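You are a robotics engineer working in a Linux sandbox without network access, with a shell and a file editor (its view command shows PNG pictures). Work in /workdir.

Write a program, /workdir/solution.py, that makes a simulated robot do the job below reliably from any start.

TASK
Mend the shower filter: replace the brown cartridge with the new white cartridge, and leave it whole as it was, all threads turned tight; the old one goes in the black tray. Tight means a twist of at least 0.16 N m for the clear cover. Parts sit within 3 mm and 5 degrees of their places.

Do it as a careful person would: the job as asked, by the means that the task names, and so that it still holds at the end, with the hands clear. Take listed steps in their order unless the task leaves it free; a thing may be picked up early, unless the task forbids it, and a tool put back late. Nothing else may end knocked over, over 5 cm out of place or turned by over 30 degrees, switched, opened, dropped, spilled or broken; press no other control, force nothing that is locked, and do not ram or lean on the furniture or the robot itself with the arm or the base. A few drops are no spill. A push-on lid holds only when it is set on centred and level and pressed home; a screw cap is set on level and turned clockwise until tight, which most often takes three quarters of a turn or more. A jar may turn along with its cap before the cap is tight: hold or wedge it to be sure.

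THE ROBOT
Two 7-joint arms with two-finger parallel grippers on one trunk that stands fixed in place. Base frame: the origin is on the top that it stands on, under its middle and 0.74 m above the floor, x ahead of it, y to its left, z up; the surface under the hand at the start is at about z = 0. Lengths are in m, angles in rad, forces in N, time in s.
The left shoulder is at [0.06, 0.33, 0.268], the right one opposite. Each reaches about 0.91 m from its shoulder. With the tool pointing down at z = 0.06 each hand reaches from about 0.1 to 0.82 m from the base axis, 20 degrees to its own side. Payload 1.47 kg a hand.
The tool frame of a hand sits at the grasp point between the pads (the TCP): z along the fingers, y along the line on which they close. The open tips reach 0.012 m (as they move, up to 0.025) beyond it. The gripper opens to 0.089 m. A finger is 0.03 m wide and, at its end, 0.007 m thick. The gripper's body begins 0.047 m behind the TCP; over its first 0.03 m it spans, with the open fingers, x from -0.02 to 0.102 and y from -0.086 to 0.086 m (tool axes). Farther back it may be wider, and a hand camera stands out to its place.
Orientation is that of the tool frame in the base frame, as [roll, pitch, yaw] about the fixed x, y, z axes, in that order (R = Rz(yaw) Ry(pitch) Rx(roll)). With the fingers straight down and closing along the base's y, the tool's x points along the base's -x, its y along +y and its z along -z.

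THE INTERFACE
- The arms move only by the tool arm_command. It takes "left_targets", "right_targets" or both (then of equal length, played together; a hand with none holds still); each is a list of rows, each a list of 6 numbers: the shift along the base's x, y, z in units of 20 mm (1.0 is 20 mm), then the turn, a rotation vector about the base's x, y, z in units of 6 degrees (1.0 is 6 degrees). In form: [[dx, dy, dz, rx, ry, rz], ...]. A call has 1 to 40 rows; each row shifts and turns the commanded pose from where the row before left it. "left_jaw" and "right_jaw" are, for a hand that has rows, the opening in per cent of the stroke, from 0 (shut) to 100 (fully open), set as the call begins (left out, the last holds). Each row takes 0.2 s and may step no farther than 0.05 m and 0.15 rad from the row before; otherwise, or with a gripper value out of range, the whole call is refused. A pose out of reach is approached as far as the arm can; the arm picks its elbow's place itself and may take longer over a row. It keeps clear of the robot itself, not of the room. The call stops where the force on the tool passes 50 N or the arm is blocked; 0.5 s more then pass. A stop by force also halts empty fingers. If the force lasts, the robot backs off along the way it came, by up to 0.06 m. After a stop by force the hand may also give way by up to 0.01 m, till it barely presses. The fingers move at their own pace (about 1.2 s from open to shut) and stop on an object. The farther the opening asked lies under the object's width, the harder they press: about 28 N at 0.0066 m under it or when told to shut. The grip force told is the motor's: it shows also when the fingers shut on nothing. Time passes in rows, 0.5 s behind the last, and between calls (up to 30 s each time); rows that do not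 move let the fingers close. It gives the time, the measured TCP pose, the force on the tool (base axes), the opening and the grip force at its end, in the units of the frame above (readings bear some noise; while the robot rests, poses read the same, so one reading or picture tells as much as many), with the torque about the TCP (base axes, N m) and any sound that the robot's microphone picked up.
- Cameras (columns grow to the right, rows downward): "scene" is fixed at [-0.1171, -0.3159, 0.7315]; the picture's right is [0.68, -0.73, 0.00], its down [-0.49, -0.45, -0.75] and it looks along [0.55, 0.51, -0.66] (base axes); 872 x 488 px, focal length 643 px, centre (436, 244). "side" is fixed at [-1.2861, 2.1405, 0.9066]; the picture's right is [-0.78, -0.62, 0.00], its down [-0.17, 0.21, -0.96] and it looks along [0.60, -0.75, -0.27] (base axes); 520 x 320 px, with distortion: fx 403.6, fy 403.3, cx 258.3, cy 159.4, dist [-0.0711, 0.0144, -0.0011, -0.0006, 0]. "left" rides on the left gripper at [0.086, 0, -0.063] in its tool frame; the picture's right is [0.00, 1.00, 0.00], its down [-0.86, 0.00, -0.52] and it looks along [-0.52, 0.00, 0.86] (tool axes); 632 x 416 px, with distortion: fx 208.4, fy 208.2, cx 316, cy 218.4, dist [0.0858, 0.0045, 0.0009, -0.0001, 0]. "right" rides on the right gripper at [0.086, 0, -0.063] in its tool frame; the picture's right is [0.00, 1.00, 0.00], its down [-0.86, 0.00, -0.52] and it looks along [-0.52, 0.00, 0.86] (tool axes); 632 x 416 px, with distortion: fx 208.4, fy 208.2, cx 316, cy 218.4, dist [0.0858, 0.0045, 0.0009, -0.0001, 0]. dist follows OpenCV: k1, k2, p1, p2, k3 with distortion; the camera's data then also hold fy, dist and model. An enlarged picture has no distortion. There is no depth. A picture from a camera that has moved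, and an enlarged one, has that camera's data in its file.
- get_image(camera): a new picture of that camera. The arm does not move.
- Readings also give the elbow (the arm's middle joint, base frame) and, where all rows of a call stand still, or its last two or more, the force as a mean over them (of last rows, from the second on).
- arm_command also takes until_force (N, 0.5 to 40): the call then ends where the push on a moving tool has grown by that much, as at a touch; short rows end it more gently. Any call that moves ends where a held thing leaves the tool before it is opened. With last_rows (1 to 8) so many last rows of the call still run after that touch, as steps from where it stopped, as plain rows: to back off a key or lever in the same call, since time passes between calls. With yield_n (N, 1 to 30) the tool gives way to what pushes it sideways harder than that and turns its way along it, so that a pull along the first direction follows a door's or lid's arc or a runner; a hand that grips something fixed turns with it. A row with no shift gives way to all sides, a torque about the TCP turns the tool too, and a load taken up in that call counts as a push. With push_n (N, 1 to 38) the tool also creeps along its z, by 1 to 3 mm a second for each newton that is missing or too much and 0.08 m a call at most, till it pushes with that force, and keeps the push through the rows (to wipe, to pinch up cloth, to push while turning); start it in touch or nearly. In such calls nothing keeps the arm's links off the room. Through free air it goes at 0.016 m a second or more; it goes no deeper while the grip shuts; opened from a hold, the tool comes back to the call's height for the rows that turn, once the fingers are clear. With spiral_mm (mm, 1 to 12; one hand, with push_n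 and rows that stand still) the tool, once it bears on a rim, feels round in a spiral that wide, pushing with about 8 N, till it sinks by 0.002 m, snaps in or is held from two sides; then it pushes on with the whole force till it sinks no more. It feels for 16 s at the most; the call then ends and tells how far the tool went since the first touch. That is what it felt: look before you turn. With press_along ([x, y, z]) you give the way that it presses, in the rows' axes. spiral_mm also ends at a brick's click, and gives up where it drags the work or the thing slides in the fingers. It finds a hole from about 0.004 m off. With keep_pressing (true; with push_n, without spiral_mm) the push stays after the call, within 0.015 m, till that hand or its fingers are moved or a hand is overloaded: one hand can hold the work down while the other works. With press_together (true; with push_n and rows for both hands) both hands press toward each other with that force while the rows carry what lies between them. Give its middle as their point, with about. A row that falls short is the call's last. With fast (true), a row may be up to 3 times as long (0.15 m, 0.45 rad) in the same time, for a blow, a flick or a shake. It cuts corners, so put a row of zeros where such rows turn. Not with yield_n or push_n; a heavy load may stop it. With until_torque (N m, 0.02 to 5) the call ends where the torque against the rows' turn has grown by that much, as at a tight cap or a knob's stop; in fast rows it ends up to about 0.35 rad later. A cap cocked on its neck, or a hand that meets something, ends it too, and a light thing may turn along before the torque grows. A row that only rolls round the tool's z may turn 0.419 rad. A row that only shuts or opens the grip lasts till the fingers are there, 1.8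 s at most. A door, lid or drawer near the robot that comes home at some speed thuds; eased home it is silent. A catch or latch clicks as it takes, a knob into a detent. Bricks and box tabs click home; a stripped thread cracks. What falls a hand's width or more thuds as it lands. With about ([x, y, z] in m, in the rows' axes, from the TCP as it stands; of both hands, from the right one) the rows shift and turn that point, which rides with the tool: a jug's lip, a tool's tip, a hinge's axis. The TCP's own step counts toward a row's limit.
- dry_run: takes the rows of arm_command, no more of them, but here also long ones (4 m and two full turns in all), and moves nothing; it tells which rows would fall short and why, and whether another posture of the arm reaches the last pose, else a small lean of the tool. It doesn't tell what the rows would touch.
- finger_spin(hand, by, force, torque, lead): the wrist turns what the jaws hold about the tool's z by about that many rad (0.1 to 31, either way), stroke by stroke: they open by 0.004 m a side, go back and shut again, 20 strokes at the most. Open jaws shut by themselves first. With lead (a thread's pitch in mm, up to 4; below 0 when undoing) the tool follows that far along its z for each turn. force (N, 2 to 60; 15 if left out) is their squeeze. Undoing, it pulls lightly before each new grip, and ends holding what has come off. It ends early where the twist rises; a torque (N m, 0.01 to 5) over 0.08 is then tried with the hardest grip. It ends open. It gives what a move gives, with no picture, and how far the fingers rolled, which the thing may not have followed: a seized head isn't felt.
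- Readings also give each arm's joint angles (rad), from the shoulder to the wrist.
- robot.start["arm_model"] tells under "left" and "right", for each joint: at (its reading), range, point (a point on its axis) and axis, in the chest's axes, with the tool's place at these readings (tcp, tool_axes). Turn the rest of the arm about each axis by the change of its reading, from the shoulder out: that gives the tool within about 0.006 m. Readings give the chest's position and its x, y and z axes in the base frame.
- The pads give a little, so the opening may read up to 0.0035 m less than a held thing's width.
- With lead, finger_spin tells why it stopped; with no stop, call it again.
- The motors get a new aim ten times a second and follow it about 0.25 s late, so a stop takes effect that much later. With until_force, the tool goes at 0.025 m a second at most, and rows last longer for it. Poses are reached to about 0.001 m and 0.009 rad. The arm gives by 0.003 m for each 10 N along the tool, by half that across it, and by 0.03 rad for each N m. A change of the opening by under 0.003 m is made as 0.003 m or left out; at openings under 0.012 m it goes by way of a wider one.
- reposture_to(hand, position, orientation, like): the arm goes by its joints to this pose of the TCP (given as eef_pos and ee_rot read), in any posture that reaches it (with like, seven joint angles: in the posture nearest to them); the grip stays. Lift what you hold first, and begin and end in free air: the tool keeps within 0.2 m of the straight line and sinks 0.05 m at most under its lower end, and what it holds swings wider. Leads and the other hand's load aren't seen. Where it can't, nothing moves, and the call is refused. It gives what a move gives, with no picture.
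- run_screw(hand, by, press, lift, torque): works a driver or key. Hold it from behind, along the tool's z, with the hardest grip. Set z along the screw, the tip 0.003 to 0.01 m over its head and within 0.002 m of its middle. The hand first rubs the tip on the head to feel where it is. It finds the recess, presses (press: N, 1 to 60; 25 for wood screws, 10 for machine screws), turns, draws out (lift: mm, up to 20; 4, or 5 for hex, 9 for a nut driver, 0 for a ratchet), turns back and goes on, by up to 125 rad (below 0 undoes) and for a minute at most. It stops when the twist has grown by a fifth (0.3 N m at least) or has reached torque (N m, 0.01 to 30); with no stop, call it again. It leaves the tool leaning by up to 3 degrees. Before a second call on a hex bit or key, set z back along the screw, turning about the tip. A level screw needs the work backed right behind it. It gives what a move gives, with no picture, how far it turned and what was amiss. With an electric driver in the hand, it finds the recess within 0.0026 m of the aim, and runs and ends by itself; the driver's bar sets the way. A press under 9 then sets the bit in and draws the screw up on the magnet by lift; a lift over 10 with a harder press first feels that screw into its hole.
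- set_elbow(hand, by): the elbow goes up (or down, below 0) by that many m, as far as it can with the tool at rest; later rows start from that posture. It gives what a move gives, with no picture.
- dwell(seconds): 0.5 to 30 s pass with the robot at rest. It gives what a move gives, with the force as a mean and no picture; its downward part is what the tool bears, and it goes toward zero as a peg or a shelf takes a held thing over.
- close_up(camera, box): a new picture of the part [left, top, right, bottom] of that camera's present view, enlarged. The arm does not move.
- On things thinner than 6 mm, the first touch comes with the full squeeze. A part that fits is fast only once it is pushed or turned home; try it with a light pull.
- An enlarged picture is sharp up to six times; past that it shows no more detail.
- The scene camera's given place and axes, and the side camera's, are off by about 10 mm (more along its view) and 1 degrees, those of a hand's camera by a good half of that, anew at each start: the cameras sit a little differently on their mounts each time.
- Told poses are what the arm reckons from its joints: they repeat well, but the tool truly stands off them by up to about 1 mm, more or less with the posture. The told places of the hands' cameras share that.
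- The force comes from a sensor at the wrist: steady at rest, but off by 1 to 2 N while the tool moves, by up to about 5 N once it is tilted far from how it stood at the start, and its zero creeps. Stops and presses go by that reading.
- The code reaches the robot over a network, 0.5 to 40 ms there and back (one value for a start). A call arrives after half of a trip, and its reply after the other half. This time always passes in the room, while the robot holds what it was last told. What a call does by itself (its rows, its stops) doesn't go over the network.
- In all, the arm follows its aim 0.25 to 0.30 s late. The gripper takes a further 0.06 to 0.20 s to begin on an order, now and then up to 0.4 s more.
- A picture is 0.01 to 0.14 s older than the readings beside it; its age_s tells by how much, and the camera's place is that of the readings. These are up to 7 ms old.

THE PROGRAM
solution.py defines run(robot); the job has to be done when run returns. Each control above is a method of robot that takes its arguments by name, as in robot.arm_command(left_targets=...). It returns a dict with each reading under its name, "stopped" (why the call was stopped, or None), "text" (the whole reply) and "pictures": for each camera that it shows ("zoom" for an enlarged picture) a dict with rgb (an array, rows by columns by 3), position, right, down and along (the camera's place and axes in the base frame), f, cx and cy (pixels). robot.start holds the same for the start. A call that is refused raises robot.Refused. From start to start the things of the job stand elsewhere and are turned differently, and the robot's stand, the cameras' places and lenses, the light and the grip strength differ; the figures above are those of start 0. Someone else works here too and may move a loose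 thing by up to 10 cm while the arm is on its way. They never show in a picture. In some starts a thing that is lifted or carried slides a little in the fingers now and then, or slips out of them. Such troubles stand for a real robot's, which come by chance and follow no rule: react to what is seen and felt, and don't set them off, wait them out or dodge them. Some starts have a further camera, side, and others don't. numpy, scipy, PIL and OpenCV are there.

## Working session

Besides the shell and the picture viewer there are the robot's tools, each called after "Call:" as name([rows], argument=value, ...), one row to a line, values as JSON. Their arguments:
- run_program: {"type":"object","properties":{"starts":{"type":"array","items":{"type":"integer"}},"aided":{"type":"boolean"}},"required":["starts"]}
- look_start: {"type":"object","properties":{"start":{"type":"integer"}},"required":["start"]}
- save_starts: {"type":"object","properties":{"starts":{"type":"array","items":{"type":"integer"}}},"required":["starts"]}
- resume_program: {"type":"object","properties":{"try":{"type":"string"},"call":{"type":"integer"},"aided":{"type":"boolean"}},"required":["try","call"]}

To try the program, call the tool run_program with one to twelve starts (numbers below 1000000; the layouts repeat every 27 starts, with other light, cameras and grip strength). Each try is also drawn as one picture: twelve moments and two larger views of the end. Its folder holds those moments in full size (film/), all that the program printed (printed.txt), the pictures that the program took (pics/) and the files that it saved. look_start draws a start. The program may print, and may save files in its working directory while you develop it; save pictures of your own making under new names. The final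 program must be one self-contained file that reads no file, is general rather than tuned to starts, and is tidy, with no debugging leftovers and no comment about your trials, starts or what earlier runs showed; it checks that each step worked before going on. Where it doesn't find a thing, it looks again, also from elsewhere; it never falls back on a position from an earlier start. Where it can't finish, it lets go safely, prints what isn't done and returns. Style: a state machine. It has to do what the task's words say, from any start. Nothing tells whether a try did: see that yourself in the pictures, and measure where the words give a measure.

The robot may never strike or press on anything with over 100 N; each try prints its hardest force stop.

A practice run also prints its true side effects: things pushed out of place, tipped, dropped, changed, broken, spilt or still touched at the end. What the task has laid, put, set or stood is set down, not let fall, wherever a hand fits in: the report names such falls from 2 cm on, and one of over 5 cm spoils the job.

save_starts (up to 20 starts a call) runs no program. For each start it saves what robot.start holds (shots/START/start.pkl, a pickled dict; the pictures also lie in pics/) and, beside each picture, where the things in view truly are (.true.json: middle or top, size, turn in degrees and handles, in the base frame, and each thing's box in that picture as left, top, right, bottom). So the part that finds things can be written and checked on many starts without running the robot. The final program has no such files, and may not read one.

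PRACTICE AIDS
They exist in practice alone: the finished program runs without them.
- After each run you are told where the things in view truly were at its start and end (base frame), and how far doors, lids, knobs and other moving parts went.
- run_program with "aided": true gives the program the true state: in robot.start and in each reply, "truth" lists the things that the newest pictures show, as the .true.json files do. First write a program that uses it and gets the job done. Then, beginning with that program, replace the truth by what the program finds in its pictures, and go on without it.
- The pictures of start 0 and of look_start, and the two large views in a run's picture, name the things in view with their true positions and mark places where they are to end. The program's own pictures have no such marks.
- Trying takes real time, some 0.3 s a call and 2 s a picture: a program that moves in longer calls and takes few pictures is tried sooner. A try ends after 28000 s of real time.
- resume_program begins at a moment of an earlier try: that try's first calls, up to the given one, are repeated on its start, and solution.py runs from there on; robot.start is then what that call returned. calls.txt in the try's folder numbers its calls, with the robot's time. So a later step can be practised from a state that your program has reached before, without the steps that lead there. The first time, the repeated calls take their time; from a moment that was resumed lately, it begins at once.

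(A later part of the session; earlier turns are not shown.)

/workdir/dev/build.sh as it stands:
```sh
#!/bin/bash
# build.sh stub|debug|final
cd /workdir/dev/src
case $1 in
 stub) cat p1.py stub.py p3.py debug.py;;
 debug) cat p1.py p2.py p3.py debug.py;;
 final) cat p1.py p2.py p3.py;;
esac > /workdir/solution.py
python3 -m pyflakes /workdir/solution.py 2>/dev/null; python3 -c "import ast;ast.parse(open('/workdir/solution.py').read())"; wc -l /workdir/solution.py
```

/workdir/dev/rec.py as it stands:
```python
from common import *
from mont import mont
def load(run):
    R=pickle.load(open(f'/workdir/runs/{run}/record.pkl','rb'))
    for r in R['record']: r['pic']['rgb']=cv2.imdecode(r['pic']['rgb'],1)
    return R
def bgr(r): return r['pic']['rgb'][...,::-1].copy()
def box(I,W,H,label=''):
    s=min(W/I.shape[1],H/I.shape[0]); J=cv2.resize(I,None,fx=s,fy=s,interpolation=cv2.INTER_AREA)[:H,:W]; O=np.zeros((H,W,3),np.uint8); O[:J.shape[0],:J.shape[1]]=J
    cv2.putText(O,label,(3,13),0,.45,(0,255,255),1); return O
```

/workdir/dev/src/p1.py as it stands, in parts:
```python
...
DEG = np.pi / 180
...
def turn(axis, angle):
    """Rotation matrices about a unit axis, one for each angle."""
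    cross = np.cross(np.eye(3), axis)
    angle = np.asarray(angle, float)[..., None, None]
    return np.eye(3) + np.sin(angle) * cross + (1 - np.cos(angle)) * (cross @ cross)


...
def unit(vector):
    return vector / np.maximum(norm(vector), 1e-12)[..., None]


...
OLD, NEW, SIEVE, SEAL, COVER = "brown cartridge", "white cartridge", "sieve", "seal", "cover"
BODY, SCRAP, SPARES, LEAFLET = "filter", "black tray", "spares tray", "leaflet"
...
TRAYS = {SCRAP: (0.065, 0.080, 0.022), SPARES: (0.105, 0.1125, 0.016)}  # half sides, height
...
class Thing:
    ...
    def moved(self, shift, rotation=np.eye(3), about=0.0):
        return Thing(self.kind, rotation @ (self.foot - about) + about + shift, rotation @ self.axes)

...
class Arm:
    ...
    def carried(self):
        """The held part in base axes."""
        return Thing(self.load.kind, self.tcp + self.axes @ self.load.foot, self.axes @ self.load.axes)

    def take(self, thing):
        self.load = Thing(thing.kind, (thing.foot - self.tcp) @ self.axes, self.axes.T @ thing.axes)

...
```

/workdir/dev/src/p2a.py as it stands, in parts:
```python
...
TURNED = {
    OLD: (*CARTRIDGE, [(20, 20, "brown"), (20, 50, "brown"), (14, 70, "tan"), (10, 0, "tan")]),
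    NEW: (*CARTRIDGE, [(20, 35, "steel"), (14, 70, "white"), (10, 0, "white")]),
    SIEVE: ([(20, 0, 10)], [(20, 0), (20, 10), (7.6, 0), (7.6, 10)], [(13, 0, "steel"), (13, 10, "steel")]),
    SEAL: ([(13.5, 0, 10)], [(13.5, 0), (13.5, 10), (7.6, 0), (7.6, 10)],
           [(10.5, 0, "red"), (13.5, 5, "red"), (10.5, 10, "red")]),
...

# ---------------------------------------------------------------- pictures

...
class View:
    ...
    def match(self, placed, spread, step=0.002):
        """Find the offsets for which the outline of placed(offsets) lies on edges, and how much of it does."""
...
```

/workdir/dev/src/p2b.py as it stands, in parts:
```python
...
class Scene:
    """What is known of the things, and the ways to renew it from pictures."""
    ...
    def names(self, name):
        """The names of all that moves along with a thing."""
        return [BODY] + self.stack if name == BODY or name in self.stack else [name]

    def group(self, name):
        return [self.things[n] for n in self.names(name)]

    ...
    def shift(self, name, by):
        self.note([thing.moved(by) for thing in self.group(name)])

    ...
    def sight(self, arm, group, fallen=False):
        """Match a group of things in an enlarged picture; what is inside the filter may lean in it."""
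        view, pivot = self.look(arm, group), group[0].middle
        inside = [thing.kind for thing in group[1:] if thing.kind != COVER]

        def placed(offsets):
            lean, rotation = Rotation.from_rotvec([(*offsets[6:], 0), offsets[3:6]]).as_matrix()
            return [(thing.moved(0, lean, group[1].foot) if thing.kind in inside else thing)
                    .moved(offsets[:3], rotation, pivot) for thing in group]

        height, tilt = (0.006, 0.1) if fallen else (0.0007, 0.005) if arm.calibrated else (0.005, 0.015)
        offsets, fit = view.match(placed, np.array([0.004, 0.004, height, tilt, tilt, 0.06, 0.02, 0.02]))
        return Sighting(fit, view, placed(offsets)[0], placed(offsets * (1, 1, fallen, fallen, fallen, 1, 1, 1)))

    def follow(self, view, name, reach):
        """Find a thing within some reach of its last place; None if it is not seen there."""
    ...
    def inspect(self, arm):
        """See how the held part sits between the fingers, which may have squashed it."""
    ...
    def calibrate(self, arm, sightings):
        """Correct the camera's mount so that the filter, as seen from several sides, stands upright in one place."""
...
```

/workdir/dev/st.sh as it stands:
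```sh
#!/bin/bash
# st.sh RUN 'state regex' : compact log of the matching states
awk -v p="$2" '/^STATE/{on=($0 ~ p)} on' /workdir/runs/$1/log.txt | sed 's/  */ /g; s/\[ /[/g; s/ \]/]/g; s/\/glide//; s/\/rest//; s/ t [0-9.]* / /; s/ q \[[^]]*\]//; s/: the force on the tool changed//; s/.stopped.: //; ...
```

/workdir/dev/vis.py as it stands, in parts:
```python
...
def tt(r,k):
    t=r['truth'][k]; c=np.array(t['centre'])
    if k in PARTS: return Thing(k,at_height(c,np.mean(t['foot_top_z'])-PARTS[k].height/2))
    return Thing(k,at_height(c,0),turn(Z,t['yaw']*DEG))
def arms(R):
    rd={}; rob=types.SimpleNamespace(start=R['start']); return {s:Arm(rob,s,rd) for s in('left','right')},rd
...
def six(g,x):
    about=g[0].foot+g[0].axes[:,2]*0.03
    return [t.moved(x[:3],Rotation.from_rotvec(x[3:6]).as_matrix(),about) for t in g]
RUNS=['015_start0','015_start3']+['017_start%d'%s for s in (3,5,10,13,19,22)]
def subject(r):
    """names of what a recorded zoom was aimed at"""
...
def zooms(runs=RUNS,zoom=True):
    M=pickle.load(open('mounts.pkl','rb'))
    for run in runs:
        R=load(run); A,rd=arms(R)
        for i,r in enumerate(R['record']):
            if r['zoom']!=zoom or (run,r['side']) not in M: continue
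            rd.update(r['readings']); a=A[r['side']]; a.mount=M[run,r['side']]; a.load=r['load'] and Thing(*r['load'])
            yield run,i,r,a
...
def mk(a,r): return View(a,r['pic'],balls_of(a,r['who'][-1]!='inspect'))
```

```bash
cd /workdir/dev; sed -i 's/p2.py/p2a.py p2b.py/' build.sh; ./build.sh debug; cat > v8.py <<'E'
from vis import *
from collections import defaultdict
M=pickle.load(open('mounts.pkl','rb')); D=defaultdict(list); rng=np.random.default_rng(1)
for run in sys.argv[1:]:
    R=load(run); A,rd=arms(R); S=Scene(list(A.values())); cal=[]
    for i,r in enumerate(R['record']):
        rd.update(r['readings']); a=A[r['side']]; a.load=r['load'] and Thing(*r['load'])
        if not r['zoom']: S.whole[a]=mk(a,r); continue
        a.robot.close_up=lambda **k:{'pictures':{'zoom':r['pic']}}
        S.things={k:tt(r,k) for k in r['things']}; S.stack=r['stack']; n=subject(r)[0]; t=time.time()
        if r['who'][-1]=='calibrate':
            if n!=BODY or a.tcp[2]>.2: continue
            a.mount=np.zeros(6); a.calibrated=False; cal.append(S.sight(a,S.group(n)))
            if len(cal)==3: S.calibrate(a,cal); print(run,'mount',a.mount,M[run,a.side],S.things[BODY].foot-tt(r,BODY).foot,[round(c.fit,2) for c in cal])
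            continue
        a.mount=M[run,a.side]; a.calibrated=True
        if r['who'][-1]=='inspect':
            a.take(tt(r,n).moved(a.axes@(rng.normal(0,.002,3)*(1,0,1)),turn(a.axes[:,1],rng.normal(0,.04)),a.tcp)); S.inspect(a); D['in',n].append((0,*(1000*(a.carried().middle-tt(r,n).middle)),a.carried().tilt/DEG,time.time()-t))
        else:
            S.shift(n,rng.normal(0,.003,3)*(1,1,0)); v=S.whole[a]; s=S.follow(v,n,.015 if n in TURNED else .13); top=S.names(n)[-1]
            if not s: print('none',run,i,n,top); continue
            D[n,top].append((s.fit,*(1000*(S.things[top].middle-tt(r,top).middle)),S.things[top].tilt/DEG-r['truth'][top]['tilt'],time.time()-t))
for k,d in D.items(): d=np.array(d); print(k,len(d),'fit %.2f %.2f'%(d[:,0].min(),d[:,0].mean()),'max',np.round(np.abs(d[:,1:]).max(0),1))
E
python3 v8.py 017_start22 017_start13 017_start19 017_start10 017_start3 015_start0
```

```text
1765 /workdir/solution.py
017_start22 mount [ 0.0057 -0.0009  0.0017  0.0122  0.0061 -0.0001] [ 0.0058 -0.0016  0.0013  0.0073  0.0046  0.0014] [-0.0006  0.0006  0.    ] [np.float64(0.56), np.float64(0.54), np.float64(0.61)]
017_start13 mount [ 0.0009 -0.0007  0.0023  0.0124 -0.0006 -0.001 ] [ 0.0015 -0.0015  0.0026  0.0063 -0.004   0.0039] [ 0.0001 -0.0003  0.    ] [np.float64(0.59), np.float64(0.62), np.float64(0.59)]
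017_start19 mount [0.001  0.0013 0.0023 0.0001 0.0096 0.0053] [ 0.0011  0.0013  0.0025 -0.0011  0.0078  0.0074] [ 0.0006 -0.0001  0.    ] [np.float64(0.66), np.float64(0.65), np.float64(0.63)]
017_start10 mount [ 0.0036  0.0054  0.0003  0.0116  0.0016 -0.0013] [ 0.0028  0.0042  0.0006  0.0028  0.0064 -0.0053] [-0.0008  0.0008  0.    ] [np.float64(0.59), np.float64(0.55), np.float64(0.61)]
017_start3 mount [-0.002   0.0018  0.0089  0.003   0.0011  0.0015] [-0.0016  0.0019  0.0088  0.0006 -0.002   0.004 ] [0.0005 0.0017 0.    ] [np.float64(0.65), np.float64(0.64), np.float64(0.68)]
none 017_start3 48 filter white cartridge
none 017_start3 52 filter white cartridge
015_start0 mount [-0.0055  0.0055 -0.0005  0.      0.0043  0.006 ] [-0.0039  0.0053 -0.0004 -0.0029 -0.0053  0.0202] [-0.0007 -0.      0.    ] [np.float64(0.68), np.float64(0.62), np.float64(0.66)]
('filter', 'cover') 26 fit 0.52 0.62 max [1.5 1.3 0.  0.  0.4]
('in', 'cover') 14 fit 0.00 0.00 max [0.6 0.8 0.8 0.5 0.1]
('cover', 'cover') 13 fit 0.70 0.75 max [1.3 1.1 0.  0.  0.2]
('filter', 'seal') 19 fit 0.50 0.66 max [323.7 317.6   5.    6.2   0.5]
('in', 'seal') 14 fit 0.00 0.00 max [11.5  4.3 10.1  9.4  0.1]
('seal', 'seal') 15 fit 0.89 0.96 max [0.6 0.9 0.  0.  0.1]
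('filter', 'sieve') 15 fit 0.54 0.63 max [2.3 2.4 0.  1.9 0.5]
('in', 'sieve') 18 fit 0.00 0.00 max [1.  1.4 0.7 0.6 0.1]
('sieve', 'sieve') 11 fit 0.70 0.78 max [1.1 1.1 0.  0.  0.1]
('filter', 'brown cartridge') 12 fit 0.61 0.68 max [1.1 2.  0.  1.1 0.4]
('black tray', 'black tray') 6 fit 0.88 0.93 max [6.1 5.8 0.  0.  0.2]
('in', 'brown cartridge') 7 fit 0.00 0.00 max [1.  1.2 5.2 1.3 0.1]
('brown cartridge', 'brown cartridge') 9 fit 0.74 0.82 max [0.9 0.9 0.  0.  0.2]
('white cartridge', 'white cartridge') 6 fit 0.78 0.81 max [0.6 0.7 0.  0.  0.2]
('filter', 'filter') 6 fit 0.61 0.69 max [0.6 1.  0.  0.  0.3]
('in', 'white cartridge') 12 fit 0.00 0.00 max [2.3 2.  2.  7.1 0.1]
('filter', 'white cartridge') 17 fit 0.36 0.59 max [ 8.5 12.4  0.1  8.3  0.4]
```

Call:
run_program(starts=[3,5,10,101], aided=true)

```text
start 3: the program ran to its end; ended at 621 s after 428 calls; force stops 1, the hardest at 50 N; side effects: none; picture: runs/020_start3/film.png
truly, at the start (base frame, m): shower filter body middle [0.223, 0.12, 0.024], turned -95.0 degrees; white cartridge middle [0.234, 0.266, 0.054], turned -94.0 degrees; steel sieve middle [0.223, 0.12, 0.087], turned -95.0 degrees; red seal middle [0.223, 0.12, 0.097], turned -95.0 degrees; clear cover middle [0.223, 0.12, 0.078], turned -95.0 degrees; brown cartridge middle [0.223, 0.12, 0.061], turned -95.0 degrees; black tray top [0.257, -0.085, 0.005], turned -95.0 degrees; shower filter leaflet middle [0.552, 0.143, 0.133], turned -101.0 degrees; spares tray middle [0.267, 0.309, 0.008], turned -94.0 degrees; black tray middle [0.257, -0.085, 0.011], turned -95.0 degrees
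truly, at the end (base frame, m): shower filter body middle [0.237, 0.107, 0.024], turned -128.0 degrees; white cartridge middle [0.237, 0.107, 0.061], turned 172.0 degrees; steel sieve middle [0.237, 0.107, 0.087], turned -167.0 degrees; red seal middle [0.237, 0.106, 0.097], turned -167.0 degrees; clear cover middle [0.237, 0.107, 0.078], turned -51.0 degrees; brown cartridge middle [0.255, -0.086, 0.054], turned 107.0 degrees; black tray top [0.257, -0.085, 0.005], turned -95.0 degrees; spares tray middle [0.267, 0.309, 0.008], turned -94.0 degrees; toy boat middle [0.2, 0.65, 0.018], turned -20.0 degrees
Done: the cartridge is replaced and the cover tightened with 0.36 N m.
SUMMARY calls 428 pictures 74 setbacks {} cpu 40

start 5: the program ran to its end; ended at 691 s after 490 calls; force stops 0; side effects: none; picture: runs/020_start5/film.png
truly, at the start (base frame, m): shower filter body middle [0.2, 0.045, 0.024], turned -119.0 degrees; white cartridge middle [0.29, 0.189, 0.054], turned -84.0 degrees; steel sieve middle [0.2, 0.045, 0.087], turned -119.0 degrees; red seal middle [0.2, 0.045, 0.097], turned -119.0 degrees; clear cover middle [0.2, 0.045, 0.078], turned -119.0 degrees; brown cartridge middle [0.2, 0.045, 0.061], turned -119.0 degrees; black tray top [0.306, -0.107, 0.005], turned -89.0 degrees; spares tray middle [0.315, 0.237, 0.008], turned -84.0 degrees; shower filter leaflet middle [0.595, 0.005, 0.133], turned -83.0 degrees; black tray middle [0.306, -0.107, 0.011], turned -89.0 degrees
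truly, at the end (base frame, m): shower filter body middle [0.216, 0.035, 0.024], turned -95.0 degrees; white cartridge middle [0.216, 0.035, 0.061], turned -153.0 degrees; steel sieve middle [0.217, 0.035, 0.087], turned 16.0 degrees; red seal middle [0.217, 0.035, 0.097], turned 35.0 degrees; clear cover middle [0.216, 0.035, 0.078], turned -118.0 degrees; brown cartridge middle [0.309, -0.104, 0.054], turned 77.0 degrees; black tray top [0.306, -0.107, 0.005], turned -89.0 degrees; toy boat middle [0.25, 0.6, 0.018], turned -20.0 degrees; spares tray middle [0.315, 0.237, 0.008], turned -84.0 degrees
park: the seal slipped from the fingers
pick: the white cartridge slipped from the fingers
fit: the white cartridge does not go on
fit: the sieve does not go on
Done: the cartridge is replaced and the cover tightened with 0.36 N m.
SUMMARY calls 490 pictures 99 setbacks {('PARK', 'seal'): 1, ('PICK', 'white cartridge'): 1, ('FIT', 'white cartridge'): 1, ('FIT', 'sieve'): 1} cpu 46

start 10: the program ran to its end; ended at 737 s after 503 calls; force stops 0; side effects: none; picture: runs/020_start10/film.png
truly, at the start (base frame, m): shower filter body middle [0.523, 0.03, 0.024], turned 107.0 degrees; white cartridge middle [0.467, -0.136, 0.054], turned 84.0 degrees; steel sieve middle [0.523, 0.03, 0.087], turned 107.0 degrees; red seal middle [0.523, 0.03, 0.097], turned 107.0 degrees; clear cover middle [0.523, 0.03, 0.078], turned 107.0 degrees; brown cartridge middle [0.523, 0.03, 0.061], turned 107.0 degrees; black tray top [0.508, 0.252, 0.005], turned 65.0 degrees; spares tray middle [0.432, -0.177, 0.008], turned 84.0 degrees; shower filter leaflet middle [0.185, 0.022, 0.133], turned 89.0 degrees; black tray middle [0.508, 0.252, 0.011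], turned 65.0 degrees
truly, at the end (base frame, m): shower filter body middle [0.532, 0.03, 0.024], turned 133.0 degrees; white cartridge middle [0.533, 0.03, 0.061], turned 83.0 degrees; steel sieve middle [0.533, 0.03, 0.087], turned -18.0 degrees; red seal middle [0.533, 0.031, 0.097], turned 93.0 degrees; clear cover middle [0.532, 0.03, 0.078], turned -116.0 degrees; brown cartridge middle [0.51, 0.254, 0.054], turned -44.0 degrees; black tray top [0.508, 0.252, 0.005], turned 65.0 degrees; toy boat middle [0.5, -0.5, 0.018], turned 160.0 degrees; folding card middle [0.163, -0.74, 0.132], turned 90.0 degrees
check: the right arm has no clear way
check: the right arm has no clear way
check: the right arm has no clear way
check: the right arm has no clear way
check: the right arm has no clear way
check: the right arm has no clear way
Not done: the result is not confirmed.
SUMMARY calls 503 pictures 86 setbacks {('CHECK', 'cover'): 6} cpu 41

start 101: the program ran to its end; ended at 648 s after 450 calls; force stops 0; side effects: none; picture: runs/020_start101/film.png
truly, at the start (base frame, m): shower filter body middle [0.404, 0.112, 0.024], turned -82.0 degrees; white cartridge middle [0.288, 0.306, 0.054], turned -87.0 degrees; steel sieve middle [0.404, 0.112, 0.087], turned -82.0 degrees; red seal middle [0.404, 0.112, 0.097], turned -82.0 degrees; clear cover middle [0.404, 0.112, 0.078], turned -82.0 degrees; brown cartridge middle [0.404, 0.112, 0.061], turned -82.0 degrees; black tray top [0.297, -0.062, 0.005], turned -98.0 degrees; shower filter leaflet middle [0.587, 0.226, 0.133], turned -85.0 degrees; black tray middle [0.297, -0.062, 0.011], turned -98.0 degrees; spares tray middle [0.316, 0.352, 0.008], turned -87.0 degrees
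truly, at the end (base frame, m): shower filter body middle [0.414, 0.103, 0.024], turned -43.0 degrees; white cartridge middle [0.414, 0.102, 0.061], turned -133.0 degrees; steel sieve middle [0.415, 0.102, 0.087], turned -103.0 degrees; red seal middle [0.415, 0.101, 0.097], turned -54.0 degrees; clear cover middle [0.414, 0.103, 0.078], turned 23.0 degrees; brown cartridge middle [0.299, -0.065, 0.054], turned 163.0 degrees; black tray top [0.297, -0.062, 0.005], turned -98.0 degrees; spares tray middle [0.316, 0.352, 0.008], turned -87.0 degrees; toy boat middle [0.25, 0.7, 0.018], turned -20.0 degrees
Done: the cartridge is replaced and the cover tightened with 0.38 N m.
SUMMARY calls 450 pictures 74 setbacks {} cpu 41
```

```bash
cd /workdir/dev; grep -n -B4 -A2 "50 N\|passed 50\|overload" ../runs/020_start3/log.txt | sed 's/  */ /g; s/ q \[[^]]*\]//' | cut -c1-200 | head -20; echo; ./st.sh 020_start5 'fit (white|sieve)|search' 'get_image|close_up|swing|/jaw|review' | head -120
```

```text
STATE search seal left cpu 25
 T red seal [0.334, 0.043, 0.005] 75.0 0
 V sift 8281 1.64 0.49 seal e[1.1 -0.7 -9.] tilt 9/0
 V sift 7 0.20 0.15 seal e[-128.7 -11.9 93.1] tilt 23/0
 V sift 100000 0.64 0.62 seal e[-113.6 6.1 20.5] tilt 113/0
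 V sight fit 0.96 seal e[1.3 -2.6 0.] tilt 1/0 
 V sight fit 0.39 seal e[-32.9 129.7 18.5] tilt 35/0 
 V sight fit 0.30 seal e[-115. 9.8 24.5] tilt 111/0 
 V sight fit 0.44 seal e[-111.7 -13.3 24.8] tilt 57/0 
 V sight fit 0.98 seal e[1.4 -2.7 0.4] tilt 0/0 
STATE search white cartridge left cpu 32
 V sift 1849 0.27 0.13 0.10 sieve e[-134.7 -32.8 0.] tilt 0/0
 V sight fit 0.15 sieve e[-133.2 -31.7 0.] tilt 0/0 
 V sift 8281 1.11 1.06 white e[-5.1 2.2 -3.1] tilt 20/0
 V sift 13 -0.22 -0.22 white e[-83.1 -159.3 43.8] tilt 26/0
 V sift 100000 0.52 0.51 white e[-75.9 -157.8 -13.4] tilt 139/0
 V sift 93025 0.38 0.36 white e[-110. 104.9 -28.8] tilt 94/0
 V sight fit 0.40 white e[-4.7 1.4 -3.4] tilt 19/0 
 V sight fit 0.33 white e[-6.8 2. -2.] tilt 26/0 
 V sight fit 0.36 white e[-76.4 -157.3 -12.5] tilt 142/0 
 V sight fit 0.58 white e[-76.6 -153.2 -6.3] tilt 139/0 
 V sight fit 0.34 white e[-111.4 106.5 -30.5] tilt 92/0 
 V sight fit 0.15 white e[-157.8 201.6 -31.9] tilt 97/0 
 V sight fit 0.46 white e[-3.8 0.8 -2.7] tilt 17/0 
STATE fit white cartridge left cpu 36
 T white cartridge [0.192, 0.036, 0.199] -75.0 29
 V sift 300 0.76 filte e[0.9 1.2] yaw 0
 V sight fit 0.40 filte e[0.9 -0.3] yaw 0 
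 V inspect fit 0.22 0.26 white e[-3.2 0.1 4.8] tilt 19/29 load [0.015 0.0001 0.0626] [-0.08 0.0004 -0.9968]
 #215 fit/settle l [0.1974 0.0372 0.1187] F [0.4 0.2 -0.8] Mz 0.01 w 0.0397 27.5 
 #216 fit/settle l [0.1973 0.0362 0.1181] F [0.6 0.3 -0.9] Mz 0.02 w 0.0397 27.7 
 #217 fit/feel l [0.1971 0.036 0.1152] F [0.5 0.4 -0.2] Mz 0.02 w 0.0397 27.6 {'row 4 ( '}
 #218 fit/feel l [0.1971 0.0359 0.1152] F [0.1 0.6 1.4] Mz 0.02 w 0.0397 28.2 {'row 2 ( '}
 #219 fit/bear l [0.1971 0.0359 0.1152] F [-0.2 1.4 2.7] Mz 0.02 w 0.0397 27.8 
 #220 fit/bear l [0.1971 0.0358 0.1152] F [-1.7 3.5 7.9] Mz 0.05 w 0.0397 27.7 
 #221 fit/bear l [0.1972 0.0359 0.1152] F [-3.1 3. 9.8] Mz 0.04 w 0.0397 27.7 
 #222 fit/bear l [0.1971 0.0356 0.1151] F [-3.2 4.7 13.9] Mz 0.06 w 0.0397 28.1 
 #223 fit/bear l [0.1972 0.0355 0.1151] F [-5. 5.1 17.2] Mz 0.08 w 0.0397 27.7 
 #224 fit/bear l [0.1976 0.0358 0.1151] F [-4.1 7.7 21.7] Mz 0.12 w 0.0397 27.5 
 #225 fit/bear l [0.1968 0.0356 0.1149] F [-4. 6.3 22.5] Mz 0.06 w 0.0397 27.9 
 #226 fit/ease l [0.1969 0.0356 0.1149] F [-3.1 5.4 17.2] Mz 0.08 w 0.0397 27.6 
 #227 fit/ease l [0.1969 0.0357 0.1149] F [-0.9 1.2 8.3] Mz 0.04 w 0.0397 27.9 
 #228 fit/ease l [0.1963 0.0362 0.1148] F [-0.1 -0.9 2.] Mz 0.0 w 0.0397 28.0 
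 T white cartridge [0.207, 0.035, 0.094] -72.0 10
 V inspect fit 0.45 0.74 white e[-0.3 -0.8 0.7] tilt 11/10 load [0.0256 -0.0005 0.0658] [-0.2756 0.0137 -0.9612]
fit: the white cartridge does not go on
STATE fit white cartridge left cpu 36
 T white cartridge [0.195, 0.056, 0.199] -122.0 1
 V sift 300 1.13 filte e[1.6 -1.9] yaw -2
 V sight fit 0.66 filte e[0.7 -2.6] yaw 0 
 V inspect fit 0.64 0.64 white e[-1.2 -0.1 0.9] tilt 1/1 load [0.0258 -0.0003 0.0655] [-0.2785 0.0132 -0.9603]
 #235 fit/settle l [0.2037 0.038 0.1249] F [0.7 1.5 -1.] Mz 0.08 w 0.0397 28.1 
 #236 fit/settle l [0.2046 0.0376 0.1258] F [0.7 0.9 -1.4] Mz 0.06 w 0.0397 28.6 
 #237 fit/settle l [0.2037 0.0378 0.1243] F [0.8 0.6 -1.3] Mz 0.05 w 0.0397 28.0 
 #238 fit/feel l [0.2038 0.0383 0.1162] F [0.7 1.3 -0.7] Mz 0.06 w 0.0397 27.7 {'row 6 ( '}
 #239 fit/feel l [0.2038 0.0384 0.1162] F [0.7 1.3 -0.5] Mz 0.06 w 0.0397 27.9 {'row 2 ( '}
 #240 fit l [0.207 0.0415 0.1045] F [-1.8 4.7 8.7] Mz 0.06 w 0.0397 27.9 {'the left tool went since the first touch': '[0.0031, 0.0034, -0.0084]'}
 #241 fit/ease l [0.2075 0.0414 0.1046] F [-1.1 1.9 0.7] Mz 0.06 w 0.0397 27.9 
 #242 fit/bear l [0.2082 0.0407 0.1045] F [-1. 2.9 2.9] Mz 0.07 w 0.0397 28.0 
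 #243 fit/bear l [0.2081 0.0407 0.1045] F [0.6 2.5 4.4] Mz 0.11 w 0.0397 27.6 
 #244 fit/bear l [0.208 0.0409 0.1044] F [0.8 2. 8.2] Mz 0.07 w 0.0397 28.0 
 #245 fit/bear l [0.208 0.0408 0.1043] F [-0.4 3.9 13.5] Mz 0.09 w 0.0397 27.5 
 #246 fit/bear l [0.2078 0.0406 0.1039] F [0.4 1.9 13.3] Mz 0.14 w 0.0397 28.6 
 #247 fit/bear l [0.2077 0.0411 0.1021] F [1.8 1.7 13.1] Mz 0.03 w 0.0397 28.1 
 #248 fit/bear l [0.2077 0.0407 0.0989] F [0.8 0.4 13.4] Mz 0.05 w 0.0397 27.6 
 #249 fit/bear l [0.2078 0.0406 0.0955] F [2.8 -0.1 13.] Mz 0.09 w 0.0397 27.5 
 #250 fit/bear l [0.2074 0.0414 0.0928] F [1.3 -0.5 13.4] Mz 0.07 w 0.0397 27.3 
 #251 fit/bear l [0.2073 0.0412 0.088] F [0.5 -0.6 13.8] Mz 0.06 w 0.0397 28.4 
 #252 fit/bear l [0.2076 0.0412 0.0855] F [1.4 -0.9 13.9] Mz 0.07 w 0.0397 27.6 
 #253 fit/bear l [0.2075 0.0409 0.0832] F [0.6 1. 19.] Mz 0.14 w 0.0397 27.6 
 #254 fit/bear l [0.2075 0.0409 0.0832] F [-1.1 3.9 26.3] Mz 0.01 w 0.0397 28.1 
 #255 fit/ease l [0.2075 0.0409 0.0832] F [0.7 0.3 17.7] Mz 0.06 w 0.0397 28.1 
 #256 fit/ease l [0.2074 0.041 0.0831] F [2.4 -2.5 9.4] Mz 0.06 w 0.0397 27.8 
 #257 fit/ease l [0.2063 0.0437 0.0831] F [1.7 -0.8 3.7] Mz 0.06 w 0.0397 27.2 
 T shower filter body [0.209, 0.04, 0.024] -64.0 0
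 T white cartridge [0.21, 0.039, 0.061] -122.0 2
 V inspect fit 0.5 0.5 white e[-1. -0.8 0.5] tilt 1/2 load [0.0256 -0.0002 0.0655] [-0.2785 0.01 -0.9604]
 #260 release/rise l [0.2043 0.0471 0.1719] F [0.9 1. -0.6] Mz 0.07 w 0.0538 0.1 
STATE fit sieve left cpu 38
 T steel sieve [0.188, 0.024, 0.154] 47.0 0
 V sift 300 0.86 filte e[0.4 0.] yaw 2
 V sight fit 0.70 filte e[0.6 -0.3] yaw -0 white e[0.7 -0.2 -0.5] tilt 0/0
 V inspect fit 0.72 0.72 sieve e[0. -0.3 0.7] tilt 0/0 load [-0.001 0.0009 0.0251] [-0.0094 0.0005 -1.]
 #303 fit/settle l [0.2111 0.0387 0.1424] F [0.7 0.2 -0.4] Mz 0.02 w 0.0387 28.1 
 #304 fit/settle l [0.2113 0.0398 0.1425] F [0.4 0.1 -0.3] Mz 0.01 w 0.0387 27.9 
 #305 fit/settle l [0.2119 0.0387 0.1422] F [0.9 0.1 -0.1] Mz 0.01 w 0.0387 27.8 
 #306 fit/feel l [0.2114 0.0381 0.1331] F [0. 0.4 0.2] Mz 0.02 w 0.0387 27.7 {'row 7 ( '}
 #307 fit/feel l [0.2116 0.0385 0.1334] F [0.2 -0.1 0.5] Mz 0.01 w 0.0387 28.2 {'row 2 ( '}
 #308 fit/bear l [0.2116 0.0381 0.1331] F [-0.1 -0.5 1.9] Mz 0.01 w 0.0387 28.5 
 #309 fit/bear l [0.2116 0.0381 0.133] F [-2.4 -0.1 6.7] Mz 0.0 w 0.0387 27.5 
 #310 fit/ease l [0.2119 0.0383 0.1331] F [-0.7 -1.2 2.6] Mz 0.01 w 0.0387 27.3 
 T steel sieve [0.212, 0.038, 0.112] 46.0 1
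 V inspect fit 0.71 0.71 sieve e[-0.7 -0.5 0.6] tilt 1/1 load [-0.0006 0.0003 0.0255] [-0.0038 0.0012 -1.]
fit: the sieve does not go on
STATE fit sieve left cpu 39
 T steel sieve [0.189, 0.026, 0.155] 47.0 0
 V sift 300 0.86 filte e[2.2 0.6] yaw 0
 V sight fit 0.70 filte e[0.4 -0.] yaw -0 white e[-0.4 -0. -0.5] tilt 0/0
 V inspect fit 0.71 0.71 sieve e[-0.3 -0.5 1.1] tilt 0/0 load [-0.0001 0.0002 0.0257] [-0.0048 0.0017 -1.]
 #317 fit/settle l [0.2119 0.039 0.1422] F [0.3 0. 0.] Mz 0.01 w 0.0387 28.0 
 #318 fit/settle l [0.2099 0.0375 0.1435] F [0.7 0.3 -0.3] Mz 0.02 w 0.0387 28.1 
 #319 fit/settle l [0.2114 0.0381 0.1419] F [0.7 0.2 -0.4] Mz 0.01 w 0.0387 28.2 
 #320 fit/feel l [0.2115 0.0379 0.1334] F [0.5 0.1 -0.2] Mz 0.02 w 0.0387 28.3 {'row 7 ( '}
 #321 fit/feel l [0.2104 0.0378 0.1083] F [1.1 0.2 0.5] Mz 0.01 w 0.0387 27.5 {'row 13 )'}
 #322 fit/feel l [0.2105 0.0383 0.1085] F [0.9 -1. 0.2] Mz 0.0 w 0.0387 27.6 
 #323 fit/bear l [0.2107 0.0379 0.1083] F [-0.3 2. 6.1] Mz -0.01 w 0.0387 28.4 
 #324 fit/ease l [0.2105 0.0389 0.1083] F [0.6 -0.2 0.7] Mz 0.01 w 0.0387 28.1 
 T steel sieve [0.21, 0.039, 0.087] 47.0 0
 V inspect fit 0.63 0.63 sieve e[-0.1 -0.5 0.6] tilt 0/0 load [-0.0005 0.0001 0.0257] [-0.0119 0.0013 -0.9999]
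 #327 release/rise l [0.2101 0.0389 0.1748] F [0.7 0.2 -0.3] Mz 0.01 w 0.0541 0.1 
```

```bash
cd /workdir/dev; grep -h "V calibrate\|V discover" ../runs/020*/log.txt | sed 's/  */ /g'; grep -h -i "stopped" ../runs/020_start3/log.txt | grep -v "changed" | sed 's/  */ /g; s/ q \[[^]]*\]//' | cut -c1-200; cat > vs.py <<'E'
import re,sys,glob,numpy as np
for f in sorted(glob.glob('/workdir/runs/%s*/log.txt'%sys.argv[1])):
    st=None; out=[]
    for l in open(f):
        if l.startswith('STATE'): st=l.split()[1]; tgt=None
        if st!='fit': continue
        e=[np.array(x.split(),float) for x in re.findall(r'e\[([^]]*)\]',l)]
        if 'V sight' in l: tgt=e[-1] 
        if 'V inspect' in l and tgt is not None: out.append('%s %s'%(l.split()[5],np.round(tgt[:2]-e[0][:2],1))); tgt=None
    print(f.split('/')[-2],*out)
E
python3 vs.py 020;  ./st.sh 020_start3 'fit seal|press seal' 'get_image|close_up|swing|/jaw|review|settle' | head -60
```

```text
 V discover None leafl e[0.9 3. ] yaw -0 black e[-4.7 -7.5] yaw 2 spare e[-4.1 6.1] yaw 1 filte e[4. 1.9] yaw 1 white e[ 1.5 6.3 -0.5] tilt 0/0
 V calibrate [0.0036 0.0044 0.0008 0.0045 0.0026 0.0009] filte e[0.1 0.1] yaw 1
 V calibrate [-0.0004 -0.0015 -0.0066 -0.0094 0.0008 0.0005] filte e[-0.2 -0.3] yaw 0
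 V discover None leafl e[6.8 2.5] yaw 0 black e[10.6 -2.8] yaw -0 spare e[-4.8 -7.1] yaw -0 filte e[ 9. -6.2] yaw 3 white e[-8.5 3.9 -0.5] tilt 0/0
 V calibrate [-0.0054 0.0047 0.003 -0.0013 -0.0021 -0.0022] filte e[-0.5 -0.1] yaw 12
 V discover None leafl e[7.1 0.4] yaw 0 black e[ 3.9 -4.7] yaw -0 spare e[ 0.8 -1.3] yaw 3 filte e[1.8 1.4] yaw 2 white e[-4.8 2.4 -0.5] tilt 0/0
 V calibrate [-0.0019 0.002 0.0087 0.0051 0.0003 0.0011] filte e[0.4 1.5] yaw -6
 V discover None leafl e[-0.6 2.1] yaw -0 black e[-0.9 -4.7] yaw 1 spare e[ 1.8 -3.3] yaw 2 filte e[-1.1 -1.3] yaw -2 white e[-3.8 2.9 -0.5] tilt 0/0
 V calibrate [-0.0046 -0.0007 0.0009 0.0065 -0.0032 0.0013] filte e[-0.1 -1.6] yaw 17
 #320 press/touch_top/ease/glide l t 461.9 [0.2264 0.1187 0.1263] F [ 0.4 -0.2 1.2] Mz 0.0 w 0.0175 0.0 {'stopped': 'row 1 (: the held thing left the tool; '}
 #358 screw/spin l t 526.9 [0.229 0.1185 0.104 ] F [-0.1 -1.6 0.5] Mz 0.04 w 0.0576 27.3 {'stopped': 'row 8 (: the torque grew by the amount '}
 #375 screw/spin l t 560.2 [0.2316 0.1165 0.0982] F [ 0.5 -1. 1.2] Mz 0.04 w 0.0576 27.4 {'stopped': 'row 3 (: the torque grew by the amount '}
 #407 tighten l t 599.5 [0.2332 0.1134 0.0781] F [-1.4 1.3 2.9] Mz 0.0 w 0.058 28.6 {'stopped': 'row 2 (: the force on the tool passed i'}
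020_start10 white [ 1.4 -0.7] sieve [ 0.3 -0.3] seal [-0.9 -0.7] cover [ 1.9 -0.1]
020_start101 white [ 1.4 -0.6] sieve [1.4 0.7] seal [ 1.  -0.4] cover [ 1.1 -0.1]
020_start3 white [1.1 0. ] sieve [-0.4 -0.2] seal [-0.2 -0.1] cover [0.3 1.1]
020_start5 white [ 4.1 -0.4] white [ 1.9 -2.5] sieve [0.7 0.1] sieve [-0.1  0.5] seal [1.2 1. ] cover [2.  1.3]
STATE fit seal left cpu 34
 T red seal [0.235, 0.143, 0.155] -104.0 0
 V sift 300 0.95 filte e[0.7 0.7] yaw -2
 V sight fit 0.71 filte e[0. 0.7] yaw -0 sieve e[0.3 0.5 -0.] tilt 0/0
 V inspect fit 0.83 0.83 seal e[0.5 0.6 0.1] tilt 0/0 load [0.0009 -0.0004 0.027] [-0.0041 -0.0043 -1.]
 #287 fit/feel l [0.2269 0.1202 0.1352] F [0.3 -0.7 0.9] Mz 0.0 w 0.0256 28.3 {'row 6 ( '}
 #288 fit/feel l [0.2269 0.1202 0.1349] F [0.3 -1.3 -0.1] Mz -0.01 w 0.0268 28.3 {'row 3 ( '}
 #289 fit/bear l [0.227 0.1197 0.1347] F [-0.1 -1.2 2.4] Mz -0.01 w 0.0268 27.9 
 #290 fit/bear l [0.227 0.1198 0.1343] F [0.2 -1. 4.8] Mz -0.01 w 0.0268 27.4 
 #291 fit/bear l [0.2269 0.1196 0.1342] F [-1.5 0. 9.3] Mz 0.0 w 0.0268 28.3 
 #292 fit/ease l [0.2265 0.1205 0.1337] F [0.8 -2. 2.5] Mz -0.01 w 0.0268 27.9 
 T red seal [0.226, 0.119, 0.111] -104.0 1
 V inspect fit 0.82 0.81 seal e[0.1 0.9 0.7] tilt 0/1 load [0.0009 0.0002 0.027] [-0.0051 -0.0042 -1.]
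 #295 release/rise l [0.2257 0.1213 0.1747] F [0.3 -0.5 0.4] Mz -0.01 w 0.0408 0.2 
STATE press seal left cpu 35
 V sift 300 1.11 filte e[-0.2 1.1] yaw -2
 V sight fit 0.71 filte e[0.1 0.9] yaw -0 seal e[0.3 0.4 0.7] tilt 0/1
 #300 touch_top/feel l [0.2264 0.119 0.1395] F [-0.1 -0.6 0.6] Mz 0.0 w 0.0175 0.1 {'row 14 )'}
 #301 touch_top/feel l [0.2265 0.1189 0.1392] F [-0.4 0.1 1.6] Mz 0.01 w 0.0175 0.0 {'row 2 ( '}
 #302 touch_top/bear l [0.2266 0.1189 0.1392] F [-0.4 0.6 3.] Mz -0.01 w 0.0175 0.0 
 #303 touch_top/bear l [0.2266 0.1189 0.1391] F [-0.9 0.6 6.7] Mz 0.01 w 0.0175 0.0 
 #304 touch_top/bear l [0.2266 0.1188 0.139] F [-1.3 1.1 8.9] Mz 0.01 w 0.018 0.1 
 #305 touch_top/bear l [0.2269 0.1187 0.1373] F [-1.9 1.6 10.9] Mz 0.0 w 0.018 1.4 
 #306 touch_top/bear l [0.227 0.1186 0.1356] F [-2.4 2.5 14.1] Mz 0.0 w 0.0184 1.7 
 #307 touch_top/bear l [0.2268 0.1188 0.1328] F [-1.7 2. 13.7] Mz 0.01 w 0.0184 0.8 
 #308 touch_top/bear l [0.2267 0.1186 0.1295] F [-0.1 3.9 14.3] Mz 0.0 w 0.018 0.5 
 #309 touch_top/bear l [0.2264 0.119 0.1261] F [0.9 2.6 14.3] Mz 0.0 w 0.0175 0.1 
 #310 touch_top/bear l [0.2271 0.1187 0.1261] F [-3. 4. 21.6] Mz 0.07 w 0.0187 2.3 
 #311 touch_top/bear l [0.2269 0.1184 0.1261] F [-1.9 5.6 25.7] Mz -0.03 w 0.0184 2.0 
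 #312 touch_top/bear l [0.2269 0.1183 0.1261] F [-1.7 7. 28.4] Mz -0.03 w 0.0187 2.1 
 #313 touch_top/bear l [0.227 0.1186 0.1261] F [-1.7 7.4 31.5] Mz -0.03 w 0.0187 2.0 
 #314 touch_top/bear l [0.2271 0.1185 0.1261] F [-1.6 6.6 33.] Mz 0.05 w 0.0187 2.4 
 #315 touch_top/bear l [0.2272 0.1182 0.126] F [-2.2 7.7 37.8] Mz -0.02 w 0.0192 3.1 
 #316 touch_top/bear l [0.227 0.1184 0.126] F [-1.5 5.9 38.2] Mz -0.13 w 0.0187 3.0 
 #317 touch_top/ease l [0.2266 0.1185 0.126] F [-1. 4.3 31.9] Mz 0.06 w 0.0184 2.0 
 #318 touch_top/ease l [0.2264 0.1186 0.126] F [0.9 2.4 26.7] Mz 0.0 w 0.0187 1.8 
 #319 touch_top/ease l [0.2268 0.1184 0.1262] F [0.5 -2.5 17.2] Mz -0.2 w 0.018 0.5 
 #320 touch_top/ease l [0.2264 0.1187 0.1263] F [0.4 -0.2 1.2] Mz 0.0 w 0.0175 0.0 {'row 1 (: the held thing left the tool; '}
 #321 touch_top/rise l [0.2263 0.1189 0.1302] F [0.4 -0.6 0.7] Mz -0.01 w 0.018 0.0 
 #322 touch_top/feel l [0.2265 0.1186 0.1262] F [0.4 -0.5 1.] Mz -0.01 w 0.0175 0.0 {'row 4 ( '}
 #323 touch_top/feel l [0.2267 0.1186 0.1262] F [0.4 -0.4 0.8] Mz -0.01 w 0.0175 0.1 {'row 3 ( '}
 #324 touch_top/rise l [0.2262 0.1189 0.1753] F [0. -0.5 0.3] Mz 0.0 w 0.018 0.0 
```

```bash
cd /workdir/dev; sed -i "s/^RUNS=.*/RUNS=['015_start0']+['017_start%d'%s for s in (13,19,22)]+['020_start%d'%s for s in (3,5,10,101)]/" vis.py; cat > v2.py <<'E'
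from vis import *
from scipy.optimize import least_squares
from collections import defaultdict
M={}; G=defaultdict(list)
for run in RUNS:
    R=load(run); A,rd=arms(R); D={}
    for i,r in enumerate(R['record']):
        if not r['zoom'] or 'seek' in r['who'] or 'review' in r['who']: continue
        if 'inspect' in r['who']: r['who']=['inspect']
        names=subject(r)
        if names[0] in TRAYS or max(r['truth'][n]['tilt'] for n in names)>0 or (r['who'][-1]=='inspect' and names==[SEAL]): continue
        rd.update(r['readings']); a=A[r['side']]; a.load=r['load'] and Thing(*r['load']); v=mk(a,r); g=[tt(r,n) for n in names]
        x,fit=v.match(lambda x:six(g,x),np.array([.005,.005,.005,.03,.03,.02]))
        e,ax=v.pose
        if fit>.4: D.setdefault(r['side'],[]).append((ax,(g[0].foot+Z*.03-e)@ax,x,(names[0][:5],names[-1][:5],r['who'][-1]=='inspect',a.tcp[2]>.24 and not a.load)))
    for s,d in D.items():
        def res(m): return np.array([np.r_[(x[:3]-[*m[6:],0]+ax@(m[:3]+np.cross(m[3:6],c)))/.0005,(x[3:5]+(ax@m[3:6])[:2])/.01] for ax,c,x,n in d])
        m=least_squares(lambda m:np.r_[res(m).ravel(),m[3:6]/.012],np.zeros(8),loss='soft_l1').x; M[run,s]=m[:6]
        print(run,s,len(d),m,np.round(np.median(np.abs(res(m)),0)*[.5,.5,.5,10,10],1))
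        for (ax,c,x,n),e in zip(d,res(m)):
            f=unit(ax[:,2]*(1,1,0)); l=ax[:,0]; G[n].append((e[:3]@f*.5,e[:3]@l*.5,e[2]*.5,e[3:]@l[:2]*10,e[3:]@f[:2]*10))
for n in sorted(G): print(n[:3],int(n[3]),len(G[n]),np.round(np.median(G[n],0),1),np.round(np.std(G[n],0),1))
pickle.dump(M,open('mounts.pkl','wb'))
E
python3 v2.py; ./st.sh 020_start3 tighten 'get_image|close_up|swing|/jaw|review|settle|V ' | cut -c1-120
```

```text
015_start0 left 30 [-0.0054  0.0053 -0.0005 -0.0032  0.0033  0.0067 -0.0004 -0.0002] [0.2 0.2 0.2 2.1 2.1]
017_start13 left 38 [ 0.0016 -0.0015  0.0026  0.0071 -0.0038  0.0026  0.0002 -0.0001] [0.3 0.2 0.2 2.3 3.3]
017_start19 left 33 [ 0.001   0.0011  0.0024 -0.0014  0.0091  0.0056  0.0005 -0.0002] [0.2 0.1 0.3 2.3 2.6]
017_start22 left 37 [ 0.0062 -0.0015  0.0015  0.0074  0.0035  0.0029 -0.0005  0.0002] [0.3 0.3 0.3 2.6 3.4]
020_start3 left 33 [-0.0018  0.0018  0.0087  0.0012 -0.0006  0.0014  0.0002  0.0013] [0.3 0.3 0.4 2.1 3.4]
020_start5 left 32 [-0.0046 -0.0011  0.0014  0.0009 -0.0018  0.0022 -0.0006 -0.0009] [0.2 0.3 0.3 3.3 4.8]
020_start10 right 31 [ 0.0029  0.0038  0.0006  0.0008  0.0063 -0.0044 -0.0001  0.    ] [0.3 0.1 0.3 2.1 2.7]
020_start10 left 6 [-0.0005 -0.0008 -0.0067 -0.0066  0.0009  0.     -0.0002 -0.0004] [0.1 0.1 0.2 1.8 1.8]
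020_start101 left 34 [-0.0056  0.0041  0.0032 -0.0065 -0.0002  0.0011 -0.0002 -0.0001] [0.3 0.2 0.4 3.1 2.8]
('brown', 'brown', False) 0 13 [-0.2  0.  -0.3  3.7 -0.1] [0.4 0.4 0.4 2.7 1.4]
('brown', 'brown', True) 0 6 [-0.1  0.1 -0.   3.  -0.2] [0.4 0.4 0.3 4.1 4.3]
('cover', 'cover', False) 0 15 [ 0.4  0.3 -0.3 -5.5  1. ] [0.6 0.4 0.3 7.1 4.1]
('cover', 'cover', True) 0 17 [ 0.3 -0.2  0.5 -2.3 -0.8] [0.3 0.2 0.2 3.4 3. ]
('filte', 'brown', False) 0 16 [-0.1  0.1 -0.3  3.4 -0.4] [0.3 0.3 0.2 4.7 2.7]
('filte', 'cover', False) 0 58 [ 0.2 -0.   0.2 -2.1 -0.5] [0.4 0.3 0.2 3.1 3.3]
('filte', 'cover', False) 1 12 [ 0.5 -0.  -0.4 -3.4 -0.6] [ 1.   0.4  1.2 11.2  4.8]
('filte', 'filte', False) 0 11 [-0.1  0.1 -0.3  5.  -0.5] [0.3 0.3 0.4 3.1 2.7]
('filte', 'seal', False) 0 22 [-0.2 -0.1  0.   1.3 -1.3] [0.3 0.3 0.3 3.2 2.2]
('filte', 'sieve', False) 0 21 [-0.3  0.1 -0.   1.3 -2. ] [0.2 0.3 0.2 6.1 3.3]
('filte', 'white', False) 0 11 [ 0.  -0.  -0.5  3.7  2.6] [0.2 0.2 0.2 4.9 4.5]
('seal', 'seal', False) 0 14 [-0.2  0.  -0.1 -1.5  1.2] [0.2 0.3 0.2 3.2 2.5]
('sieve', 'sieve', False) 0 16 [-0.3 -0.1  0.1 -0.6  6.5] [0.4 0.5 0.4 5.1 7.4]
('sieve', 'sieve', True) 0 25 [-0.1 -0.   0.2 -0.4 -1. ] [0.4 0.3 0.3 4.1 5.2]
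('white', 'white', False) 0 9 [-0.2  0.  -0.7  5.6 -0.3] [0.4 0.5 0.3 3.3 1.6]
('white', 'white', True) 0 8 [ 0.3  0.1 -0.3 10.8  0.5] [ 1.1  0.6  0.3 14.1  3. ]
STATE tighten cover left cpu 38
 T shower filter body [0.232, 0.115, 0.024] -97.0 0
 T white cartridge [0.232, 0.115, 0.061] -157.0 0
 T steel sieve [0.232, 0.115, 0.087] -136.0 0
 T red seal [0.232, 0.114, 0.097] -136.0 0
 T clear cover [0.232, 0.115, 0.078] 0.0 0
 #386 grasp/feel l [0.2316 0.1166 0.084] F [0.1 -0.9 0.7] Mz 0.0 w 0.08 0.0 
 #388 clamp_cover/bear l [0.2316 0.1165 0.0842] F [-1.6 1.4 6.5] Mz 0.0 w 0.058 27.3 
 #389 clamp_cover/bear l [0.2317 0.1164 0.0841] F [-2.4 2.4 9.1] Mz 0.0 w 0.058 27.4 
 #390 clamp_cover/bear l [0.2322 0.1161 0.0842] F [-3.2 3.6 13.7] Mz 0.0 w 0.058 27.7 
 #391 clamp_cover/bear l [0.2322 0.1161 0.0842] F [-3.5 3.8 15.9] Mz 0.01 w 0.058 27.4 
 #392 clamp_cover/bear l [0.2321 0.1161 0.0842] F [-0.1 4.6 17.3] Mz -0.02 w 0.058 27.6 
 #393 clamp_cover/bear l [0.2321 0.1161 0.084] F [-0.2 4.8 21.] Mz -0.02 w 0.058 27.2 
 #394 clamp_cover/bear l [0.2321 0.1161 0.0816] F [0.2 4.4 20.] Mz -0.02 w 0.058 27.4 
 #395 clamp_cover/bear l [0.2325 0.1159 0.0791] F [1.1 2.8 20.3] Mz -0.02 w 0.058 27.7 
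 #396 clamp_cover/bear l [0.2324 0.1158 0.0786] F [2.8 6.9 26.5] Mz -0.05 w 0.058 27.8 
 #397 clamp_cover/bear l [0.2322 0.1159 0.0785] F [3.4 5.1 30.] Mz -0.03 w 0.058 27.8 
 #398 clamp_cover/bear l [0.2322 0.1159 0.0784] F [2. 5.7 34.2] Mz 0.11 w 0.058 27.7 
 #399 tighten/clamp_cover l [0.2322 0.1158 0.0782] F [0.7 6.7 37.4] Mz 0.1 w 0.058 27.6 
 #400 tighten l [0.2322 0.1158 0.0781] F [1.1 5.3 37.2] Mz 0.17 w 0.058 27.9 
 #401 tighten l [0.2322 0.1158 0.078] F [2.4 3.7 34.5] Mz 0.15 w 0.058 28.0 
 #402 tighten l [0.2327 0.1153 0.0779] F [-0.9 8.2 38.7] Mz 0.17 w 0.058 27.5 
 #403 tighten l [0.233 0.1151 0.0778] F [4. 2.5 35.4] Mz 0.08 w 0.058 27.7 
 #404 tighten l [0.2335 0.1139 0.0777] F [-0.1 7.3 43.1] Mz 0.18 w 0.058 27.4 
 #405 tighten l [0.2337 0.1132 0.078] F [4.8 -2.9 33.4] Mz 0.11 w 0.058 28.0 
 #406 tighten l [0.2339 0.1127 0.078] F [0.9 2.3 34.2] Mz 0.12 w 0.0583 28.1 
 #407 tighten l [0.2332 0.1134 0.0781] F [-1.4 1.3 2.9] Mz 0.0 w 0.058 28.6 {'row 2 (: the force on the tool passed i'}
 #408 tighten l [0.2363 0.1096 0.0777] F [-2.1 6.4 34.] Mz -0.02 w 0.0583 27.6 
 #409 tighten l [0.2376 0.1086 0.0777] F [-3.4 7.8 38.3] Mz 0.22 w 0.0583 27.8 
 #410 tighten l [0.2381 0.1081 0.0776] F [-2.4 6.9 37.6] Mz 0.29 w 0.0583 27.8 
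 #411 tighten l [0.2381 0.1081 0.0776] F [-3.1 6.2 37.6] Mz 0.29 w 0.0583 28.3 
 #412 tighten l [0.2387 0.1069 0.0777] F [-2.5 4.4 38.6] Mz 0.36 w 0.0583 28.1 
 #413 tighten l [0.2386 0.1061 0.0776] F [-3.8 0.4 37.5] Mz 0.44 w 0.0583 27.6 
 #414 tighten/ease l [0.2384 0.1067 0.0776] F [-2. 0.9 32.] Mz 0.06 w 0.0583 27.8 
 #415 tighten/ease l [0.2384 0.1067 0.0776] F [0.8 -1.7 25.6] Mz 0.07 w 0.0583 27.9 
 #416 tighten/ease l [0.2385 0.1067 0.0776] F [4.5 -0.3 18.8] Mz -0.13 w 0.0583 27.8 
 #417 tighten/ease l [0.2375 0.1071 0.078] F [4.6 -2.4 11.8] Mz 0.0 w 0.0583 27.8 
 #418 tighten/ease l [0.2372 0.1079 0.0778] F [0.7 -1.7 6.1] Mz 0.03 w 0.0583 28.2 
 #419 tighten/ease l [0.2373 0.108 0.0778] F [1.1 -0.9 3.] Mz 0.05 w 0.0583 28.0 
 #421 let_cover_go/rise l [0.2369 0.1083 0.1755] F [0.2 -0.8 0.3] Mz -0.01 w 0.0764 0.0 
```

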